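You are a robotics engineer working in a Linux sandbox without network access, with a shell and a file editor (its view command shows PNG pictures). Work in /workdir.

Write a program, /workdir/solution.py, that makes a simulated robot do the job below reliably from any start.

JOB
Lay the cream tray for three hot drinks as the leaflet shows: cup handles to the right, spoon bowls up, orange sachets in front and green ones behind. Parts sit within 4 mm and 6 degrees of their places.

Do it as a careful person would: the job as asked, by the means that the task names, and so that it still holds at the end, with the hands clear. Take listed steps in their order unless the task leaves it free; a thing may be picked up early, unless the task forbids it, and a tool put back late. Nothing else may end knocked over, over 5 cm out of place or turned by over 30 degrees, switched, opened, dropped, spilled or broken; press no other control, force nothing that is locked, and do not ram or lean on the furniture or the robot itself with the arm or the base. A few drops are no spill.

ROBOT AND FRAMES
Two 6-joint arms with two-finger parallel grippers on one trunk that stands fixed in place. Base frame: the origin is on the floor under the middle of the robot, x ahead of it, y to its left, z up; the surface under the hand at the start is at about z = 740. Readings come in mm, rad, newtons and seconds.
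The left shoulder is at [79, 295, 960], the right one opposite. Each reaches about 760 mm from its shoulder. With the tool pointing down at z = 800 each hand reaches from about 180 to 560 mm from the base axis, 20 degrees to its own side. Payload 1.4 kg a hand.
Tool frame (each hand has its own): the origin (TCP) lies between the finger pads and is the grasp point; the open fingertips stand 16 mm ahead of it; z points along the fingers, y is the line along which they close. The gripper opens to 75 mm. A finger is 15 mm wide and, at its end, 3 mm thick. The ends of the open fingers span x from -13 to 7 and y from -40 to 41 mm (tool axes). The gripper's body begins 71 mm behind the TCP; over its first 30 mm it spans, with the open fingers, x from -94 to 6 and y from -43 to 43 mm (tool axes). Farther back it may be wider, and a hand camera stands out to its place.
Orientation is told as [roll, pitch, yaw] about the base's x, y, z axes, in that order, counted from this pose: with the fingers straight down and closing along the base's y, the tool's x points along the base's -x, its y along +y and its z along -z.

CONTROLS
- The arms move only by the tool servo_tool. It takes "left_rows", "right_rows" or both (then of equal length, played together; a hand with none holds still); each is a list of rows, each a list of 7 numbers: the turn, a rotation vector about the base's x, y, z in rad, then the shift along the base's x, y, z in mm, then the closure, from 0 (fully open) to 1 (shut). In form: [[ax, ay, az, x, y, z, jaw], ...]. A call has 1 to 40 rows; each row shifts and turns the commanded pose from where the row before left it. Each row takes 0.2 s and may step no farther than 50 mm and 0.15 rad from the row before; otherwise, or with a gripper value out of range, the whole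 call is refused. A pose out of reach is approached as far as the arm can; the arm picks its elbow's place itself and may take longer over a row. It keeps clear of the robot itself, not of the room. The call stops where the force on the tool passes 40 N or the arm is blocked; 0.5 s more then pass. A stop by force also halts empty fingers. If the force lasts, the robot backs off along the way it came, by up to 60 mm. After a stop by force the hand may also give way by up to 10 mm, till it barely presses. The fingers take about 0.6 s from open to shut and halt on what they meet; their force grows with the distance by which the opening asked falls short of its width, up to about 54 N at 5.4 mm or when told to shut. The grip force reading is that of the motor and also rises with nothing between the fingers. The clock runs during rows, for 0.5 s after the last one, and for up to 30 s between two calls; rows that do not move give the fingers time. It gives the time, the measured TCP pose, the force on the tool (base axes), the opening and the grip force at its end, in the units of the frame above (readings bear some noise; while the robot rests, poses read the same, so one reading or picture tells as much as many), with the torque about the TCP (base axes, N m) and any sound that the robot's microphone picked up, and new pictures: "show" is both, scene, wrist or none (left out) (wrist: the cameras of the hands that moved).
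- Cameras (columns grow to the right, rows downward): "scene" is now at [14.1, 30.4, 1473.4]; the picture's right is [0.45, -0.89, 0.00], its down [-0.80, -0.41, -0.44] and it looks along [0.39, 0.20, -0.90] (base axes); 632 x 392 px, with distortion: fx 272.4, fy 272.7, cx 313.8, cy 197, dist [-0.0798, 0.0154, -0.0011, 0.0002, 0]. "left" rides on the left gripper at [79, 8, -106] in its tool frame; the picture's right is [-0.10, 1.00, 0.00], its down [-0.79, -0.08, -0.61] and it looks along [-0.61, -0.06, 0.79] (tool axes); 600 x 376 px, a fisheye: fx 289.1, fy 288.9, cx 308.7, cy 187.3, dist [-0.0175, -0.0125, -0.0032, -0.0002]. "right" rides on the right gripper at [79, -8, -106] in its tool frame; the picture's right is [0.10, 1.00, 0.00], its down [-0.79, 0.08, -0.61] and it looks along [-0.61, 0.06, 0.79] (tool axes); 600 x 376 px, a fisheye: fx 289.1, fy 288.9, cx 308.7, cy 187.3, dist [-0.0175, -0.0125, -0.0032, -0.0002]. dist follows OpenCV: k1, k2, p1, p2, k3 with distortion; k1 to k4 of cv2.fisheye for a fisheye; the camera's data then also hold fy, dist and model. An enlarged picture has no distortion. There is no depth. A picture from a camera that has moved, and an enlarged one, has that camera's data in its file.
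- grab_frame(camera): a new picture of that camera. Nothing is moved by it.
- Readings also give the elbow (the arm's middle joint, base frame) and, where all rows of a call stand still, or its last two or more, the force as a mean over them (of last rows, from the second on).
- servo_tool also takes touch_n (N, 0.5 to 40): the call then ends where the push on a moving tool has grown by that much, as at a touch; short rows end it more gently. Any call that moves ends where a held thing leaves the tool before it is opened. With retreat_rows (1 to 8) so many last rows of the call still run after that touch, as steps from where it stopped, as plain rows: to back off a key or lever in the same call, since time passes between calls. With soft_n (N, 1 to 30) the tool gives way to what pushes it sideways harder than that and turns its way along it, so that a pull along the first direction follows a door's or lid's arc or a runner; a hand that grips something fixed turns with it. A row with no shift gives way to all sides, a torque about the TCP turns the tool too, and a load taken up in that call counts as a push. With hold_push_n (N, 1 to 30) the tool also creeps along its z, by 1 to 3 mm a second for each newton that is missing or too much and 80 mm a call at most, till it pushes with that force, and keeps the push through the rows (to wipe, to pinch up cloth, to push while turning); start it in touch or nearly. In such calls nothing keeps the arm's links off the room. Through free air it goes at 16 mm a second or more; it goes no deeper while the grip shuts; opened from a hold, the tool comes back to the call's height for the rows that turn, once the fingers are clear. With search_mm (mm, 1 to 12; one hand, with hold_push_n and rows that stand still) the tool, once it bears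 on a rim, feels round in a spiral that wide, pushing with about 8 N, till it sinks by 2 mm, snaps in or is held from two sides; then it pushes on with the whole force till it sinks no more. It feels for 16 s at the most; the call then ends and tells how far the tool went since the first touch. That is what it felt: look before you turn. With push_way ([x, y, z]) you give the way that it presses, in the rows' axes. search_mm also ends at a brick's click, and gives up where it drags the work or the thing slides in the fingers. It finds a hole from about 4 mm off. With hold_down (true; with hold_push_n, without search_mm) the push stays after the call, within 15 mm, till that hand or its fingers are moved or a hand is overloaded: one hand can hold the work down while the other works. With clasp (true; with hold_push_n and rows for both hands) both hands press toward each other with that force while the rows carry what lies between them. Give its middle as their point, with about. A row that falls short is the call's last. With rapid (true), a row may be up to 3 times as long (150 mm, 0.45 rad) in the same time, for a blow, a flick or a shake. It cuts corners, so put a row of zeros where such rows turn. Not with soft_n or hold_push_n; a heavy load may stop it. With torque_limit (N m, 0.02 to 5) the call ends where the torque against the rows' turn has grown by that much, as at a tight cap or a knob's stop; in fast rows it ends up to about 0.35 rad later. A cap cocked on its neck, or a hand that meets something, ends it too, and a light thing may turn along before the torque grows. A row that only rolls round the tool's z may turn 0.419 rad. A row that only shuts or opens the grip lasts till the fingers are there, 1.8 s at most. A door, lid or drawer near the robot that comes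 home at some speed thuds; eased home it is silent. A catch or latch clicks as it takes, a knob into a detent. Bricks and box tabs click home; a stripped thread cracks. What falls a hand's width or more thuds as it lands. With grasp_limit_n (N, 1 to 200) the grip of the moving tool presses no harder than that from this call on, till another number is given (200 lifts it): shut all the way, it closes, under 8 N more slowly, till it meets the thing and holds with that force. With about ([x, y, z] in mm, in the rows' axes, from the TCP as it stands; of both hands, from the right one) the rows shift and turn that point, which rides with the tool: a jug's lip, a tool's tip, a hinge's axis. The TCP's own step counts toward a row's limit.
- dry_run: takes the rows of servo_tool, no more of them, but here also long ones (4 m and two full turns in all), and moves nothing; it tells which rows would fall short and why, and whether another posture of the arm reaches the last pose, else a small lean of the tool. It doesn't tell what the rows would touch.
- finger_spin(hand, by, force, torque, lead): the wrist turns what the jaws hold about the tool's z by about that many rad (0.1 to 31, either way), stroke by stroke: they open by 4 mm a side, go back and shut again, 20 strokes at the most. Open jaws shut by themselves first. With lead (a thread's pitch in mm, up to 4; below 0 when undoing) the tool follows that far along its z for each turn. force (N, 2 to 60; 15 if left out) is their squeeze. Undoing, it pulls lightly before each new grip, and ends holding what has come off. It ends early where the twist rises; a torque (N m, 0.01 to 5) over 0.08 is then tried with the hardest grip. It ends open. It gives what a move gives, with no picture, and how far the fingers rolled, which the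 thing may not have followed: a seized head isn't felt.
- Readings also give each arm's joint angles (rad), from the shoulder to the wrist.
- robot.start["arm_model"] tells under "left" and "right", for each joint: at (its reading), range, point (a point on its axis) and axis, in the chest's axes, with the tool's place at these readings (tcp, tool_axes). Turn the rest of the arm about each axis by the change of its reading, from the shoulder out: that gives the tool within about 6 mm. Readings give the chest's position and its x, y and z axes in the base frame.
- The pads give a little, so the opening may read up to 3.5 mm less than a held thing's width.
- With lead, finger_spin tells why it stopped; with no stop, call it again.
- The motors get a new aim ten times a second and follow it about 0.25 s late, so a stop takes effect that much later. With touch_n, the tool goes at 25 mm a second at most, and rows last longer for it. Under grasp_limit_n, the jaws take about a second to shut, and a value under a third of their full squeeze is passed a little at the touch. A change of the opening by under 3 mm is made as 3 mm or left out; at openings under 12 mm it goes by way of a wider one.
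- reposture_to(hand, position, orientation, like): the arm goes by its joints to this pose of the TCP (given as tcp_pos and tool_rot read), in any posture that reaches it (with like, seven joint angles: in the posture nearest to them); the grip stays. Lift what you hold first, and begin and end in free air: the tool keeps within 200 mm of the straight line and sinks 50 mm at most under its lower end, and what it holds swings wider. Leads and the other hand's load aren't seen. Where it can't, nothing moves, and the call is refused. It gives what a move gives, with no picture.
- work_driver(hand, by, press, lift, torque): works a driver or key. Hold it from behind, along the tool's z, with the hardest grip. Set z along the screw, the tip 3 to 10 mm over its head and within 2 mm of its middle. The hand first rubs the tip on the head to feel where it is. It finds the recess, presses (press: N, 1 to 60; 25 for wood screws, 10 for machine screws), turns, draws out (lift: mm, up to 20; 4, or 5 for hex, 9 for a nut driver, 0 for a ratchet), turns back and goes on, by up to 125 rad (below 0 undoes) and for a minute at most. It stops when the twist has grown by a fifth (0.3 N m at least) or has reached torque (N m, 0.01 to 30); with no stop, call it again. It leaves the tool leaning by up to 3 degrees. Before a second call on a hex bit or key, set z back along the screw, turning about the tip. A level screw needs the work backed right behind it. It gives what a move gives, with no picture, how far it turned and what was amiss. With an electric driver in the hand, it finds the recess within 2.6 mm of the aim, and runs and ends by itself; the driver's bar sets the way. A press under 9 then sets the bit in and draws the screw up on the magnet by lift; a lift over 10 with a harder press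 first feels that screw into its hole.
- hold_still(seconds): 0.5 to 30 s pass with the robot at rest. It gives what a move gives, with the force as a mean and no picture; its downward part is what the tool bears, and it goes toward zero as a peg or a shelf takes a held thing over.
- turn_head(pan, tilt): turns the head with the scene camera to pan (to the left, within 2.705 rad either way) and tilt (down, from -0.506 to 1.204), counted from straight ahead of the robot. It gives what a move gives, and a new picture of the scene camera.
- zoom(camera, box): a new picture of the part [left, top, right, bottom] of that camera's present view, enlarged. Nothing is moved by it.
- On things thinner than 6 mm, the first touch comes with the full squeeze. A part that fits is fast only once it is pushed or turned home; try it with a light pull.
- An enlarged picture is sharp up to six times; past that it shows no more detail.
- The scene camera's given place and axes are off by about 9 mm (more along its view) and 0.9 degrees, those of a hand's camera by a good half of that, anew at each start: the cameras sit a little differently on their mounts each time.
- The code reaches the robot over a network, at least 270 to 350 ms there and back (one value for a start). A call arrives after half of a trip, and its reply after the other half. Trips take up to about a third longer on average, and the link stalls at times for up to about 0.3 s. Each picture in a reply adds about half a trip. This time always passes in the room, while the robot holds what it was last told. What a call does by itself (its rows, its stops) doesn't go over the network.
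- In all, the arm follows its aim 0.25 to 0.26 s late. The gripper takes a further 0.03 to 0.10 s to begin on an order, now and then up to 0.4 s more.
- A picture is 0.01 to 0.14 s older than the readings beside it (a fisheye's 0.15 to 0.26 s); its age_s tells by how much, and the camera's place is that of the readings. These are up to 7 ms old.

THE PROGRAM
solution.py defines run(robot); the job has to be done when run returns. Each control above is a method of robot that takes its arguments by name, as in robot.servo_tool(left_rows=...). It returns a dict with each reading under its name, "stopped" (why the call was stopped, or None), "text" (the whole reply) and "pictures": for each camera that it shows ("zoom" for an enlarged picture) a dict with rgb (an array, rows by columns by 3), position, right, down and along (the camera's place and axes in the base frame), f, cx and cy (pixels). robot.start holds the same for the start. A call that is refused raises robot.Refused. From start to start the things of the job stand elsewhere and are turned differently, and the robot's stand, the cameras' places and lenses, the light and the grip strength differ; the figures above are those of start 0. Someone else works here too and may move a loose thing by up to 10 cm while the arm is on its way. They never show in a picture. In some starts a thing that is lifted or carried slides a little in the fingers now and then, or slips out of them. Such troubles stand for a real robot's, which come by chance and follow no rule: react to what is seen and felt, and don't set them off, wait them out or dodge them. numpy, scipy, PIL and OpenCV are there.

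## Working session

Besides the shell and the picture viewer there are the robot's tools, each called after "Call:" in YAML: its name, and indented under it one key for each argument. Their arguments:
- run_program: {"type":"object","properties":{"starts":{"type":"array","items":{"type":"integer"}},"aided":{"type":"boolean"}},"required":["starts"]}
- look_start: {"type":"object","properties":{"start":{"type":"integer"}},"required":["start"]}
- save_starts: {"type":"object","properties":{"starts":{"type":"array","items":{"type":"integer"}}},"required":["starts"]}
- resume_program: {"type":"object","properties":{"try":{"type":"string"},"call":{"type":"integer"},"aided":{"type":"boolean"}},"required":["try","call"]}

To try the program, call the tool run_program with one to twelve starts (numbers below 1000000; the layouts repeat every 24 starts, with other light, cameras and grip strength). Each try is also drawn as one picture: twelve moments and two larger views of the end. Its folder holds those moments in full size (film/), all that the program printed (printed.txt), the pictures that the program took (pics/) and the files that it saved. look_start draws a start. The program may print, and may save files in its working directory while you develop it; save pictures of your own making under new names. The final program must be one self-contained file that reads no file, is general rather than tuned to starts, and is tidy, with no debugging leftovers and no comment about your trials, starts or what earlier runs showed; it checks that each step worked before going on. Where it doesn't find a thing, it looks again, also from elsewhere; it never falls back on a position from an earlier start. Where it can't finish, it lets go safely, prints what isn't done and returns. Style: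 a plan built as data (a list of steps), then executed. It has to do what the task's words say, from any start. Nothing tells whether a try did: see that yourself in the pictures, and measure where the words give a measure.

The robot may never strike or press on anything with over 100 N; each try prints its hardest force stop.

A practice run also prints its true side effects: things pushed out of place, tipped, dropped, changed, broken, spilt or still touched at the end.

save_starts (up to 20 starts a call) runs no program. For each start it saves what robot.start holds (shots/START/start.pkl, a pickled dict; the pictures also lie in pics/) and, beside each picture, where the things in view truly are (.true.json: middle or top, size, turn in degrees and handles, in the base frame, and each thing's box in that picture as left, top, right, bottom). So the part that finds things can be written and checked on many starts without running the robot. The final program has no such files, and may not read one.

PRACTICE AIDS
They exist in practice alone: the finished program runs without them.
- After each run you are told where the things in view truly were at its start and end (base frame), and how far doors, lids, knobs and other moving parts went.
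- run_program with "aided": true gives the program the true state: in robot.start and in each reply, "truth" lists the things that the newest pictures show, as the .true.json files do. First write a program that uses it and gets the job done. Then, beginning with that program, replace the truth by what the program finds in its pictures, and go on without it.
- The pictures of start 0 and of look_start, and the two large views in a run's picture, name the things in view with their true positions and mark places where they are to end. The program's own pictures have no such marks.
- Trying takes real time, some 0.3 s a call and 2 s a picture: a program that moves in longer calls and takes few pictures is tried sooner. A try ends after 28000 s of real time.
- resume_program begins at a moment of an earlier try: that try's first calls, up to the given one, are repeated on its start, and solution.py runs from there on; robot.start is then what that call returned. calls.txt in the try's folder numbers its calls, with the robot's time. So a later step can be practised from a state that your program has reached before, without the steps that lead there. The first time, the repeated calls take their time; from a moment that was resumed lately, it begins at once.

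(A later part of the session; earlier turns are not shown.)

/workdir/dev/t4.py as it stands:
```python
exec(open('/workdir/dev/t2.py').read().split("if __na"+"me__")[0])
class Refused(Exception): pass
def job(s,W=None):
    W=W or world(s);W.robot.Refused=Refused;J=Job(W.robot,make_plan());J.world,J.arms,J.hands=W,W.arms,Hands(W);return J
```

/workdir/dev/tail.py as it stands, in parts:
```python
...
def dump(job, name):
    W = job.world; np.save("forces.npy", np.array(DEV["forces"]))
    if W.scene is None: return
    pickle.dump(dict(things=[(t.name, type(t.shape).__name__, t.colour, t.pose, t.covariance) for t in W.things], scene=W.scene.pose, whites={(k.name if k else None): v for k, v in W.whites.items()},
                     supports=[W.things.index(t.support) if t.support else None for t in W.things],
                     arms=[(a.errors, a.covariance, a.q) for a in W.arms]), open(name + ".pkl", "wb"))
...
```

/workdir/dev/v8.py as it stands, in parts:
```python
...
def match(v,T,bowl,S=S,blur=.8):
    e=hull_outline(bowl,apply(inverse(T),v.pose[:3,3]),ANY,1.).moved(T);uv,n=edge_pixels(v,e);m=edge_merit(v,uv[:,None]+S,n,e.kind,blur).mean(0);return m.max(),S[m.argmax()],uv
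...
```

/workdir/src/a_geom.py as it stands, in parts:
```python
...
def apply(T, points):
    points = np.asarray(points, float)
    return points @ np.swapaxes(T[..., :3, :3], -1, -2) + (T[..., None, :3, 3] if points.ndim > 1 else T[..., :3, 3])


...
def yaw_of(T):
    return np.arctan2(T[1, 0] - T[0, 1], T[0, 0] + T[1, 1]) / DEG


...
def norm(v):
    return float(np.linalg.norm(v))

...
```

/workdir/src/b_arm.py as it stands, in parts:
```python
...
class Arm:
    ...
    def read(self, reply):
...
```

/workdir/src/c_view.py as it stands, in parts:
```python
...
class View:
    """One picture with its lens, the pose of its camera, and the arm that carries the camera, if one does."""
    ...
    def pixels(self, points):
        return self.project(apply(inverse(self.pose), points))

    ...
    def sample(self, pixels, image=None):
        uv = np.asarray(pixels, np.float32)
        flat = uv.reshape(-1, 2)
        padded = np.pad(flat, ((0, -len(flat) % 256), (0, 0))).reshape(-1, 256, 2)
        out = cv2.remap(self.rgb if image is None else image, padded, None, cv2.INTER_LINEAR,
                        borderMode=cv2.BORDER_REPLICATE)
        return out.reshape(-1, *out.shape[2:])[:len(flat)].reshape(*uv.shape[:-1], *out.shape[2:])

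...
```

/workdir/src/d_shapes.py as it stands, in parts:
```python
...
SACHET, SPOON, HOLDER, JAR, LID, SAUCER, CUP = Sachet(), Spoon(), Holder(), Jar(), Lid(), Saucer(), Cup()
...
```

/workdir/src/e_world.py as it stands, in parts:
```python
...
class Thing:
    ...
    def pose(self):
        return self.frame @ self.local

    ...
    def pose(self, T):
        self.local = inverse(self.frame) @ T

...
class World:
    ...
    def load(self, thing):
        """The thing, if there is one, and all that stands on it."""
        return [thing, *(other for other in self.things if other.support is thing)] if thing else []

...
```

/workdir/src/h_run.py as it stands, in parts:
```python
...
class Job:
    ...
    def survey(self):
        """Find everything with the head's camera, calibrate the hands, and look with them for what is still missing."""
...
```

View /workdir/m.png

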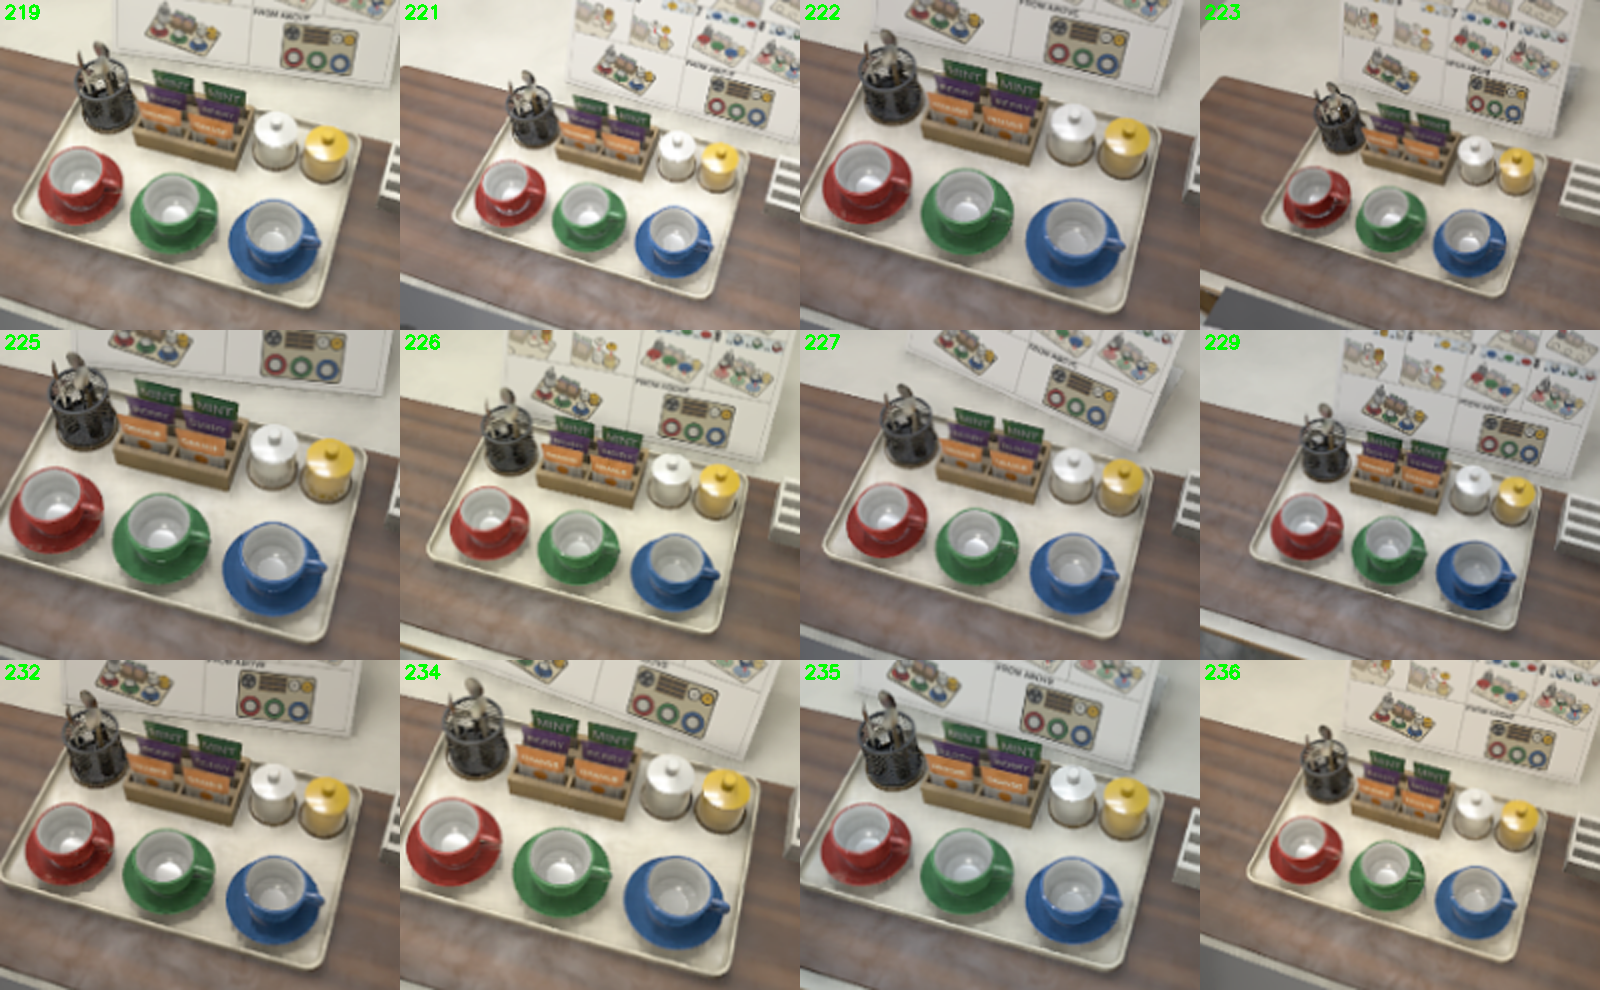

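```bash
cd /workdir; for s in 219 225 226; do echo == $s; awk '/===== green cup 1/{f=1} f' runs/046_start$s/log.txt | grep -E "=====|placed|measure.*green (cup|sau)" | cut -c1-100; done; grep -n "class Cup" -A34 src/d_shapes.py; grep -n "class Saucer" -A22 src/d_shapes.py;  grep -n "class Place" -A52 src/f_plan.py
```

```text
== 219
===== green cup 1 call 1185 clock 2341.4 cpu 204
placed green cup 1.8/0.5 mine -59.8 0.9 34.4 -90.5 0.0 
measure L214 green saucer 1.00/53 mine -61.5 0.3 13.6 -74.7 0.0 
measure L214 green cup 0.79/126 mine -59.3 1.3 34.4 -90.8 0.0 
===== green cup 2 call 1233 clock 2432.5 cpu 212
placed green cup 0.5/0.2 mine -61.9 -0.2 34.3 -90.2 0.0 
measure L223 green saucer 1.00/56 mine -61.5 0.2 13.4 -74.7 0.0 
measure L223 green cup 0.75/126 mine -61.4 0.1 34.3 -90.2 0.0 
===== blue cup 1 call 1278 clock 2511.1 cpu 220
placed blue cup 2.0/0.4 mine -60.2 -127.4 34.1 -89.6 0.0 
measure L244 green saucer 1.00/56 mine -61.8 0.2 13.6 -74.7 0.0 
measure L244 green cup 0.75/126 mine -62.1 -0.1 35.2 -89.6 0.0 
== 225
===== green cup 1 call 1215 clock 2292.2 cpu 212
placed green cup 1.8/0.6 mine -63.5 -0.1 34.4 -89.4 0.0 
measure L220 green saucer 0.98/57 mine -61.6 0.4 13.6 -74.5 0.0 
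measure L220 green cup 0.80/126 mine -62.8 0.1 34.4 -101.0 0.0 
===== green cup 2 call 1262 clock 2379.7 cpu 220
placed green cup 1.4/0.7 mine -60.4 -0.1 34.5 -89.3 0.0 
measure L229 green saucer 1.00/54 mine -61.7 0.4 13.6 -74.5 0.0 
measure L229 green cup 0.79/126 mine -59.7 0.1 34.5 -89.4 0.0 
===== blue cup 1 call 1310 clock 2458.7 cpu 227
placed blue cup 1.9/3.7 mine -60.0 -127.4 34.5 -86.3 0.0 
measure L250 green saucer 1.00/53 mine -62.0 0.4 13.8 -74.5 0.0 
measure L250 green cup 0.78/126 mine -60.3 -0.2 35.2 -89.4 0.0 
== 226
===== green cup 1 call 1415 clock 2746.0 cpu 246
placed green cup 0.2/0.4 mine -61.5 0.2 34.6 -90.4 0.0 
measure L255 green saucer 0.93/54 mine -61.7 0.4 13.8 -75.0 0.0 
measure L255 green cup 0.81/125 mine -60.9 0.1 34.6 -98.9 0.0 
===== green cup 2 call 1461 clock 2838.6 cpu 253
placed green cup 0.8/1.1 mine -61.1 -0.2 34.6 -91.1 0.0 
measure L264 green saucer 0.96/53 mine -61.8 0.4 13.7 -75.0 0.0 
measure L264 green cup 0.77/125 mine -60.5 -0.4 34.6 -91.7 0.0 
===== blue cup 1 call 1506 clock 2919.3 cpu 264
placed blue cup 1.5/1.4 mine -60.4 -128.5 34.2 -91.4 0.0 
measure L285 green saucer 0.96/54 mine -61.9 0.5 13.9 -75.0 0.0 
measure L285 green cup 0.79/125 mine -61.0 -0.4 35.4 -100.7 0.0 
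===== green cup 3 call 1572 clock 3038.2 cpu 273
placed green cup 1.5/0.2 mine -61.0 -0.9 34.5 -89.8 0.0 
measure L295 green saucer 0.98/53 mine -61.7 0.4 13.6 -75.0 0.0 
measure L295 green cup 0.83/126 mine -60.3 -1.0 34.5 -80.4 0.0 
===== green cup 4 call 1618 clock 3122.8 cpu 284
placed green cup 0.5/0.7 mine -62.0 0.2 34.3 -90.7 0.0 
measure L304 green saucer 1.00/55 mine -61.6 0.6 13.4 -75.0 0.0 
measure L304 green cup 0.75/125 mine -61.5 0.6 34.3 -89.8 0.0 
536:class Cup(Shape):
537-    HEIGHT = 52.7
538-    PROFILE = [(19.5, 0), (25, 8), (29.6, 15), (32.5, 25), (34.6, 38), (36.08, HEIGHT)]
539-    HANDLE = np.array([(36, 0, 44), (42, 0, 45.2), (48, 0, 45), (52.5, 0, 42.7), (55, 0, 39),
540-                       (55.3, 0, 34.5), (54, 0, 30), (47, 0, 25.5), (40, 0, 22.3), (34, 0, 19.8)], float)
541-    solids = [drum(36.1, 20, HEIGHT), drum(32, 0, 20), block(46, 0, 13, 3.5, 18, 49)]
542-    grasps = [grasp for grasp in all_round(rim_grasps(32.6, 36.1, HEIGHT, 17, 5, range(-10, 51, 10)))
543-              if grasp[0, 3] < 18]
544-    falls = [on_its_side(32, 26, 15, 80)]
545-    width, slack, squeeze, depth = 5.5, 14.5, 30.0, 18.0
546-    period, wobbles = 360.0, [turn(Z, 8), turn(Z, -8)]
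547-
548-    def body(self, eye, colour):
549-        mouth = ring(32.56, self.HEIGHT, -1, colour, 1, 48)
550-        return Edges.join([turned_outline(self.PROFILE, eye, colour), from_above(mouth, eye)])
551-
552-    def marks(self, eye, colour):
553-        at = np.vstack([self.HANDLE[:-1] + share * np.diff(self.HANDLE, axis=0) for share in (0.25, 0.75)])
554-        along = unit(np.vstack([np.diff(self.HANDLE, axis=0)] * 2))
555-        out = unit(np.cross(along, eye - at))
556-        edges = Edges.join([Edges.of(at + 3.5 * way * out, along, way * out, ANY) for way in (1, -1)])
557-        return edges[~drum(36.5, 15, self.HEIGHT).hides(edges.at, eye)]
558-
559-
560-class Fingers(Shape):
561-    """The outline of both fingers as the hand's camera sees it, in the tool frame."""
562-
563-    def __init__(self, width):
564-        self.width = width
565-
566-    def body(self, eye, colour):
567-        parts = []
568-        for s in (1, -1):
569-            def edge(a, b, out, count):
570-                return segment(*([x, s * (self.width / 2 + y), z] for x, y, z in (a, b)), out, DARK, 1, count)
524:class Saucer(Shape):
525-    WELL, HEIGHT = 4.7, 20.4
526-    solids = [drum(54.6, 12, HEIGHT), drum(45, 0, 12)]
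527-    grasps = all_round([shift(54.6, 0, 19.4) @ turn(Y, 55) @ turn(Z, way)
528-                        @ tip_at((-2.5 + 0.17 * lean, 0, -14 + 0.08 * lean), pinch(0, lean))
529-                        for way in (90, -90) for lean in (0, 12, 24)])
530-    width, slack, squeeze, depth, rise = 3.0, 9.5, 30.0, 14.0, 5.0
531-
532-    def body(self, eye, colour):
533-        return turned_outline([(30, 1), (54.6, 18.9), (54.6, self.HEIGHT)], eye, colour, 72)
534-
535-
536-class Cup(Shape):
537-    HEIGHT = 52.7
538-    PROFILE = [(19.5, 0), (25, 8), (29.6, 15), (32.5, 25), (34.6, 38), (36.08, HEIGHT)]
539-    HANDLE = np.array([(36, 0, 44), (42, 0, 45.2), (48, 0, 45), (52.5, 0, 42.7), (55, 0, 39),
540-                       (55.3, 0, 34.5), (54, 0, 30), (47, 0, 25.5), (40, 0, 22.3), (34, 0, 19.8)], float)
541-    solids = [drum(36.1, 20, HEIGHT), drum(32, 0, 20), block(46, 0, 13, 3.5, 18, 49)]
542-    grasps = [grasp for grasp in all_round(rim_grasps(32.6, 36.1, HEIGHT, 17, 5, range(-10, 51, 10)))
543-              if grasp[0, 3] < 18]
544-    falls = [on_its_side(32, 26, 15, 80)]
545-    width, slack, squeeze, depth = 5.5, 14.5, 30.0, 18.0
546-    period, wobbles = 360.0, [turn(Z, 8), turn(Z, -8)]
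12:class Place:
13-    """Where a thing is to stand: on what, at which pose in that one's frame, and under how high a rim."""
14-    support: Thing
15-    pose: np.ndarray
16-    rim: float = 0.0
17-    lift: float = 35.0      # how far above it the thing is clear of all that stands round it
18-    period: float = 0.0     # the turn after which it is right again; 0 if any turn is
19-
20-    def poses(self):
21-        turns = np.array([turn(Z, yaw) for yaw in np.arange(0, 360, self.period or 15.0)])
22-        return self.support.pose @ self.pose @ turns
23-
24-    def nearest(self, T):
25-        """The one of its poses that is turned most like this one."""
26-        return min(self.poses(), key=lambda seat: norm(difference(seat, T)[3:]))
27-
28-    def error(self, thing):
29-        """By how many mm and degrees the thing is off."""
30-        T = inverse(self.support.pose @ self.pose) @ thing.pose
31-        twist = abs(wrap(yaw_of(T), self.period)) if self.period else 0.0
32-        return norm(apply(T, thing.shape.middle) - thing.shape.middle), float(np.hypot(tilt_of(T), twist))
33-
34-    def holds(self, thing):
35-        """Whether the thing stands here, however badly."""
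36-        return self.error(thing)[0] < 14
37-
38-    def receive(self, thing):
39-        """A thing that is let go here comes to stand at a known height, unless it hangs on the rim."""
40-        frame = self.support.pose @ self.pose
41-        T = inverse(frame) @ thing.pose
42-        if thing.shape.flat:
43-            thing.put(frame @ turn(Z, yaw_of(T)), (1.5, 1.5, 0.3, 3, 3, 3), self.support)
44-        else:
45-            thing.put(thing.pose, (1.5, 1.5, 1.5, 2, 2, 2), self.support)
46-
47-    def seat(self, thing):
48-        """A thing that is seen to stand flat here is at a known height."""
49-        frame = self.support.pose @ self.pose
50-        T = inverse(frame) @ thing.pose
51-        if not thing.shape.flat and tilt_of(T) < 3 and abs(T[2, 3]) < 2.5:
52-            thing.put(frame @ upright(*T[:2, 3], 0, yaw_of(T)), (0.5, 0.5, 0.1, 0.1, 0.1, 2), self.support)
53-
54-
55-@dataclass(eq=False)
56-class Move:
57-    """One arm takes a thing with this grasp, and the thing goes to the goal, if need be through the other hand."""
58-    cost: float
59-    thing: Thing
60-    arm: Arm = None
61-    grasp: np.ndarray = None
62-    goal: Place = None
63-    passed: bool = False
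64-    in_place: Style = None      # if the thing is only set right where it stands: how the hand comes and goes
```

```bash
cd /workdir; python3 - <<'EOF'
import cv2,numpy as np
ims=[]
for r,n in (('226',255),('226',264),('226',295),('225',220)):
    im=cv2.imread(f'runs/046_start{r}/look{n:03d}a.jpg');h,w=im.shape[:2]
    ims.append(cv2.resize(im[int(h*.22):int(h*.72),int(w*.35):int(w*.85)],(400,400),interpolation=cv2.INTER_CUBIC))
cv2.imwrite('m.png',np.hstack(ims));print(im.shape)
EOF
grep -n "def edges" -A12 src/d_shapes.py; sed -n 231,246p src/d_shapes.py; python3 - <<'EOF'
import glob,re,numpy as np
rows=[]
for d in sorted(glob.glob('/workdir/runs/04[2-6]_start*')):
    last={}
    for l in open(d+'/log.txt'):
        m=re.match(r'placed (\w+) cup \S+ mine (\S+) (\S+) (\S+) (\S+)',l)
        if m: last[m[1]]=float(m[5])
        m=re.match(r'measure (L\d+) (\w+) cup (\S+) mine (\S+) (\S+) (\S+) (\S+)',l)
        if m and m[2] in last: rows.append((d[-12:],m[1],m[2],float(m[7])-last[m[2]]))
for c in('red','green','blue'):
    x=np.array([r[3] for r in rows if r[2]==c]);print(c,len(x),np.round(np.median(x),1),np.round(np.sort(np.abs(x))[-8:],1))
EOF
```

```text
(584, 948, 3)
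288:    def edges(self, eye, colour):
289-        return Edges.join([part for part in (self.body(eye, colour), self.marks(eye, colour)) if part is not None])
290-
291-
292-class Furniture(Shape):
293-    """The large things that stand level and are not carried."""
294-    rests = [[turn(Z, yaw) for yaw in yaws] for yaws in ((-5, 0, 5), (-20, -15, -10, 10, 15, 20))]
295-    period, tips, drift = 180.0, False, (0.5, 0.5, 0.2, 0.05, 0.05, 0.3)
296-
297-
298-class Tray(Furniture):
299-    FLOOR = 4.6
300-    SAUCER_RINGS = {"red": (-61.7, 128.0), "green": (-61.7, 0.0), "blue": (-61.7, -128.0)}
    slack, squeeze = 0.0, 0.0                   # how much wider the fingers open; with how many newtons they hold
    depth = 0.0             # how far the fingers go along it
    lift = 35.0             # how far it has to be lifted to be clear of all that stands round it
    wall = 0.0              # how far a thing that stands in it has to be lifted at least
    rise = 0.0              # how far the hand goes up as it lets go, to keep its lower finger clear
    styles = [Style()]      # the ways of lifting it
    slant = 0.0             # how far its foot is set forward for each degree that it leans in its place
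    play = (1.0, 0.5, 1.2, 0.8, 1.2, 1.0)       # how far it may shift and turn in the fingers, in tool axes
    period = 0.0            # the turn after which it looks the same again; 0 if it is round
    rests = [[shift(z=-3)], [shift(z=-5) @ turn(axis, 15) for axis in (X, -X, Y, -Y)]]    # looked for in these, in turn
    falls = []              # and then in these if it may have fallen over
    samples = 50            # how many edge points that takes
    tips = True             # whether it is small enough to stand tilted on the mat's edge
    flat = False            # whether it is thin: it lies flat between the fingers, and may lean where it stands
    slim = False            # whether it is long and light: it goes into a narrow hole, and may pass from hand to hand
    adjustable = False      # whether it can be set right where it stands, without being lifted
red 55 0.1 [0.6 0.6 0.6 0.6 0.7 0.8 1.1 8.3]
green 58 -0.1 [ 0.8  0.9  0.9  0.9  8.5  9.4  9.6 11.6]
blue 29 0.0 [0.5 0.5 0.5 0.6 0.6 0.7 1.2 1.3]
```

View /workdir/m.png

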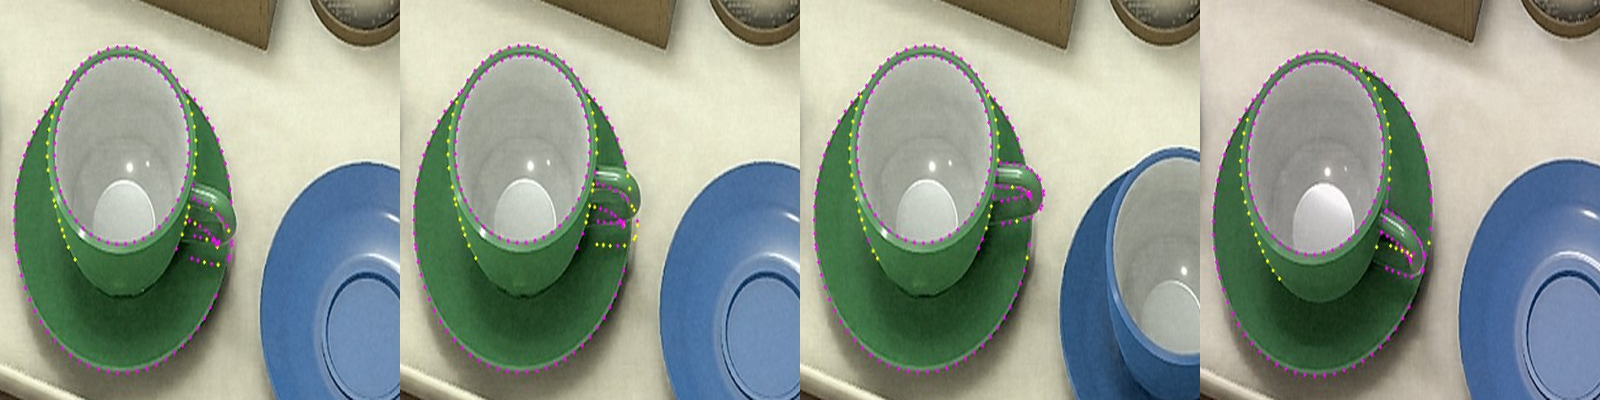

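```bash
cd /workdir; python3 - <<'EOF'
exec(open('/workdir/dev/lib.py').read())
for d in sorted(glob.glob('/workdir/runs/04[2-6]_start*')):
    D=pickle.load(open(d+'/survey.pkl','rb'));ty=yaw_of(D['things'][0][3])
    print(d[-3:],[round(yaw_of(T)-ty,1) for n,sh,c,T,C in D['things'] if 'cup' in n],end=' | ')
EOF
echo; awk '/===== green cup 1/{f=1} /===== green cup 2/{f=0} f' runs/046_start225/log.txt | grep -E "^L|lower|at " | cut -c1-150;  awk '/===== green cup 2/{f=1} /===== blue cup/{f=0} f' runs/046_start226/log.txt | grep -E "^L" | cut -c1-150
```

```text
200 [np.float64(59.5), np.float64(48.9), np.float64(9.8)] | 202 [np.float64(59.5), np.float64(-15.1), np.float64(9.9)] | 205 [np.float64(59.3), np.float64(-15.2), np.float64(10.0)] | 207 [np.float64(59.9), np.float64(-69.2), np.float64(9.8)] | 209 [np.float64(59.9), np.float64(-15.3), np.float64(9.9)] | 211 [np.float64(59.6), np.float64(-15.3), np.float64(9.9)] | 213 [np.float64(59.6), np.float64(-15.6), np.float64(10.0)] | 214 [np.float64(59.3), np.float64(-15.4), np.float64(9.8)] | 216 [np.float64(59.7), np.float64(-15.4), np.float64(9.9)] | 211 [np.float64(59.6), np.float64(-15.3), np.float64(9.9)] | 217 [np.float64(59.4), np.float64(-15.2), np.float64(9.9)] | 218 [np.float64(59.8), np.float64(-127.7), np.float64(9.8)] | 220 [np.float64(59.3), np.float64(-0.3), np.float64(9.9)] | 228 [np.float64(59.4), np.float64(-36.4), np.float64(9.8)] | 230 [np.float64(59.3), np.float64(-15.2), np.float64(9.9)] | 239 [np.float64(59.5), np.float64(-93.8), np.float64(10.0)] | 219 [np.float64(59.8), np.float64(-15.1), np.float64(9.8)] | 221 [np.float64(59.8), np.float64(-15.2), np.float64(10.0)] | 222 [np.float64(59.5), np.float64(-15.1), np.float64(9.7)] | 223 [np.float64(59.8), np.float64(-15.1), np.float64(10.0)] | 225 [np.float64(59.7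), np.float64(-15.1), np.float64(9.8)] | 226 [np.float64(59.5), np.float64(-15.2), np.float64(9.9)] | 227 [np.float64(59.5), np.float64(-28.8), np.float64(9.7)] | 229 [np.float64(59.3), np.float64(-15.2), np.float64(10.1)] | 232 [np.float64(59.8), np.float64(-15.2), np.float64(9.9)] | 234 [np.float64(59.2), np.float64(-15.2), np.float64(9.9)] | 235 [np.float64(59.7), np.float64(-15.3), np.float64(9.8)] | 236 [np.float64(59.5), np.float64(-15.2), np.float64(9.8)] | 
L212 c1218 cam[-0.4 -0.1 -0.0 0.0 0.0 -0.0] gcup 0.87/144 [0.3 0.1 0.1 0.0 0.0 0.4] tray 0.87/107
L213 c1221 cam[-0.1 0.0 -0.1 -0.0 0.0 0.0] gcup 0.91/108 [0.1 0.1 -0.1 -0.0 0.0 0.1] tray 0.87/100
L214 c1227 cam[0.3 0.2 -0.1 -0.0 0.0 0.0] gcup 0.80/103 [-0.3 -0.0 0.1 -0.0 -0.0 0.4] tray 0.78/89
  at [-0.7 -0.4  0.6  0.2  0.0  0.5] [ 0.2 -0.4  0.2]
L215 c1236 cam[0.2 0.4 0.0 0.0 -0.0 0.0] gcup 0.85/92 [0.1 0.6 2.1 -1.3 0.8 -0.1] tray 0.81/101
L216! c1239 cam[0.6 0.1 -0.1 0.0 0.0 0.0] gsau 0.83/98 [0.1 0.1 -1.0 0.7 -0.0 -0.0] gcup 0.74/212 [5.0 -0.0 0.4 -3.6 3.6 -6.4] tray 0.84/322
L217 c1245 cam[-0.1 -0.1 0.2 0.0 0.0 -0.0] gcup 0.69/213 [0.0 -0.0 0.1 0.0 0.3 0.1] tray 0.87/295
  lower 9.7 [-0.4 -0.4  0.5 -0.1 -0.1  0.4] [ 0.5 -0.5  0.8]
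  at rim [ 0.1 -0.3 -0.2 -0.0 -0.0  0.5]
L218 c1250 cam[-0.1 0.3 0.1 0.0 0.0 0.0] gcup 0.75/76 [-0.0 -0.2 -0.3 0.3 -0.1 0.1] tray 0.90/109
  lower 0 [ 0.2 -0.3 -0.6  0.2 -0.3  0.5] [-0.4 -1.2  4.9]
L219 c1258 cam[-0.0 -0.3 -0.3 0.0 0.0 -0.0] gcup 0.67/248 [-1.7 -0.5 0.5 0.6 0.2 0.0] tray 0.88/331
L256 c1464 cam[0.1 -0.8 0.1 0.0 0.0 -0.1] gcup 0.68/250 [-0.3 0.0 0.3 0.0 0.0 0.1] gsau 0.98/102 [-0.1 -0.1 0.1 0.0 0.0 -0.5] tray 0.82/360
L257! c1467 cam[0.0 0.5 0.2 0.0 0.0 0.1] gcup 0.59/124 [-0.1 -0.0 0.1 0.0 0.0 0.2] gsau 0.96/47 [0.0 -0.2 -0.0 0.0 -0.0 0.2] tray 0.83/158
L258 c1473 cam[-0.1 0.1 0.1 -0.0 0.0 0.0] gcup 0.67/117 [-0.1 0.1 0.1 0.0 0.0 0.1] gsau 0.97/40 [0.0 -0.1 0.0 0.0 0.0 0.1] tray 0.80/141
L259 c1479 cam[0.8 0.5 0.1 -0.0 -0.1 0.0] gcup 0.66/121 [-0.5 -0.5 2.1 1.3 0.7 0.8] tray 0.88/146
L260! c1482 cam[0.3 -0.4 0.0 0.0 0.0 -0.1] gsau 0.90/94 [0.1 -0.1 0.0 0.0 0.0 -0.0] gcup 0.62/245 [-0.1 -0.7 1.3 1.1 1.2 0.6] tray 0.88/324
L261 c1489 cam[0.1 0.4 0.1 0.0 -0.0 0.1] gcup 0.67/243 [-0.0 -0.0 0.5 0.5 -0.2 0.6] tray 0.87/282
L262 c1494 cam[-0.0 0.5 0.4 0.0 0.0 0.1] gcup 0.74/108 [0.0 0.2 -0.4 0.1 -0.1 -0.1] tray 0.90/125
L263! c1502 cam[0.6 0.4 -0.2 0.0 -0.0 -0.0] gcup 0.65/251 [0.5 -0.8 0.7 1.0 1.0 -0.5] tray 0.88/338
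```

```bash
cd /workdir; cat > dev/c0.py <<'EOF'
exec(open('/workdir/dev/l2.py').read().split("if __name__")[0])
data=[]
for d in sorted(glob.glob('/workdir/runs/04[2-6]_start*')):
    run=os.path.basename(d)
    if run[-3:] in('202','211'): continue
    D=pickle.load(open(d+'/end.pkl','rb'));P={n:T for n,sh,c,T,C in D['things']}
    fs=sorted(glob.glob(d+'/pics/*_zoom.json'),key=lambda f:int(os.path.basename(f).split('_')[0]))[-260:]
    for c in('red','green','blue'):
        mid=apply(P[c+' saucer'],SAUCER.middle)
        for f in fs:
            j=json.load(open(f))
            if j['position'][2]<1300: continue
            j['rgb']=np.zeros((int(2*j['cy']+1),int(2*j['cx']+1),3)) if 0 else None
            if j['f']<900: continue
            p=pic(f[:-5]+'.png');v=View(p,D['scene']);uv=v.pixels(mid)
            sc=v.focal[0]/norm(mid-v.pose[:3,3])
            if norm(uv-[v.width/2,v.height/2])<12*sc and v.height/2/sc<150:
                top=apply(P[c+' cup'],[(x,y,52) for x in(-15,0,15) for y in (-15,0,15)])
                col=v.sample(v.pixels(top));
                if np.median(col.min(1)/col.max(1))>0.8: data.append((run,c,f[:-5]+'.png'))
pickle.dump(data,open('/workdir/dev/cups.pkl','wb'));print(len(data));print([d[2][-13:-9] for d in data if d[0][-3:] in('226','225') and d[1]=='green'])
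EOF
python3 dev/c0.py
```

```text
143
['1186', '1330', '1378', '1446', '1534', '1579', '1647', '1693', '1736']
```

```bash
cd /workdir; ls; wc -l src/*; cat dev/c0.py; sed -n 520,640p src/d_shapes.py
```

```text
__pycache__
dev
m.png
m0.png
m1.png
m2.png
m3.png
mont.py
old
pics
runs
shots
solution.py
src
src_bak_0300
src_bak_0500
src_bak_0630
src_bak_0800
src_bak_0915
src_bak_1010
src_bak_1015
src_bak_1045
src_bak_1140
start0
summ.py
    95 src/a_geom.py
   299 src/b_arm.py
   254 src/c_view.py
   583 src/d_shapes.py
   608 src/e_world.py
   343 src/f_plan.py
   332 src/g_skills.py
   322 src/h_run.py
  2836 total
exec(open('/workdir/dev/l2.py').read().split("if __name__")[0])
data=[]
for d in sorted(glob.glob('/workdir/runs/04[2-6]_start*')):
    run=os.path.basename(d)
    if run[-3:] in('202','211'): continue
    D=pickle.load(open(d+'/end.pkl','rb'));P={n:T for n,sh,c,T,C in D['things']}
    fs=sorted(glob.glob(d+'/pics/*_zoom.json'),key=lambda f:int(os.path.basename(f).split('_')[0]))[-260:]
    for c in('red','green','blue'):
        mid=apply(P[c+' saucer'],SAUCER.middle)
        for f in fs:
            j=json.load(open(f))
            if j['position'][2]<1300: continue
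            j['rgb']=np.zeros((int(2*j['cy']+1),int(2*j['cx']+1),3)) if 0 else None
            if j['f']<900: continue
            p=pic(f[:-5]+'.png');v=View(p,D['scene']);uv=v.pixels(mid)
            sc=v.focal[0]/norm(mid-v.pose[:3,3])
            if norm(uv-[v.width/2,v.height/2])<12*sc and v.height/2/sc<150:
                top=apply(P[c+' cup'],[(x,y,52) for x in(-15,0,15) for y in (-15,0,15)])
                col=v.sample(v.pixels(top));
                if np.median(col.min(1)/col.max(1))>0.8: data.append((run,c,f[:-5]+'.png'))
pickle.dump(data,open('/workdir/dev/cups.pkl','wb'));print(len(data));print([d[2][-13:-9] for d in data if d[0][-3:] in('226','225') and d[1]=='green'])
        return Edges.join([disc[~self.solids[1].hides(disc.at, eye, 1)], ring(6, 31, 1, ANY, 0.3, 12),
                           turned_outline([(8, 17), (8, 28)], eye, ANY, 0)])


class Saucer(Shape):
    WELL, HEIGHT = 4.7, 20.4
    solids = [drum(54.6, 12, HEIGHT), drum(45, 0, 12)]
    grasps = all_round([shift(54.6, 0, 19.4) @ turn(Y, 55) @ turn(Z, way)
                        @ tip_at((-2.5 + 0.17 * lean, 0, -14 + 0.08 * lean), pinch(0, lean))
                        for way in (90, -90) for lean in (0, 12, 24)])
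    width, slack, squeeze, depth, rise = 3.0, 9.5, 30.0, 14.0, 5.0

    def body(self, eye, colour):
        return turned_outline([(30, 1), (54.6, 18.9), (54.6, self.HEIGHT)], eye, colour, 72)


class Cup(Shape):
    HEIGHT = 52.7
    PROFILE = [(19.5, 0), (25, 8), (29.6, 15), (32.5, 25), (34.6, 38), (36.08, HEIGHT)]
    HANDLE = np.array([(36, 0, 44), (42, 0, 45.2), (48, 0, 45), (52.5, 0, 42.7), (55, 0, 39),
                       (55.3, 0, 34.5), (54, 0, 30), (47, 0, 25.5), (40, 0, 22.3), (34, 0, 19.8)], float)
    solids = [drum(36.1, 20, HEIGHT), drum(32, 0, 20), block(46, 0, 13, 3.5, 18, 49)]
    grasps = [grasp for grasp in all_round(rim_grasps(32.6, 36.1, HEIGHT, 17, 5, range(-10, 51, 10)))
              if grasp[0, 3] < 18]
    falls = [on_its_side(32, 26, 15, 80)]
    width, slack, squeeze, depth = 5.5, 14.5, 30.0, 18.0
    period, wobbles = 360.0, [turn(Z, 8), turn(Z, -8)]

    def body(self, eye, colour):
        mouth = ring(32.56, self.HEIGHT, -1, colour, 1, 48)
        return Edges.join([turned_outline(self.PROFILE, eye, colour), from_above(mouth, eye)])

    def marks(self, eye, colour):
        at = np.vstack([self.HANDLE[:-1] + share * np.diff(self.HANDLE, axis=0) for share in (0.25, 0.75)])
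        along = unit(np.vstack([np.diff(self.HANDLE, axis=0)] * 2))
        out = unit(np.cross(along, eye - at))
        edges = Edges.join([Edges.of(at + 3.5 * way * out, along, way * out, ANY) for way in (1, -1)])
        return edges[~drum(36.5, 15, self.HEIGHT).hides(edges.at, eye)]


class Fingers(Shape):
    """The outline of both fingers as the hand's camera sees it, in the tool frame."""

    def __init__(self, width):
        self.width = width

    def body(self, eye, colour):
        parts = []
        for s in (1, -1):
            def edge(a, b, out, count):
                return segment(*([x, s * (self.width / 2 + y), z] for x, y, z in (a, b)), out, DARK, 1, count)
            parts += [edge((6, 2.96, 13), (6, 7.5, -12.4), s * Y, 14),
                      edge((6, 7.5, -12.4), (6, 23.4, -50.6), s * Y, 20),
                      edge((6, 23.4, -53), (6, 23.4, -63), s * Y, 5), edge((6, .8, 14.3), (6, 2, 14.3), Z, 3)]
            if self.width > 35:
                parts += [edge((5, .23, 15), (-5, .23, 15), -s * Y, 5), edge((-6, .23, 14), (-15, -.1, 3), -s * Y, 6),
                          edge((-15, -.1, 3), (-46, 2, -31), -s * Y, 14)]
        return Edges.join(parts)


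TRAY, BOX, FULL_BOX, STAND, LEAFLET = Tray(), SachetBox(), FullSachetBox(), SpoonStand(), Leaflet()
SACHET, SPOON, HOLDER, JAR, LID, SAUCER, CUP = Sachet(), Spoon(), Holder(), Jar(), Lid(), Saucer(), Cup()
FULL_HOLDER = FullHolder()
```

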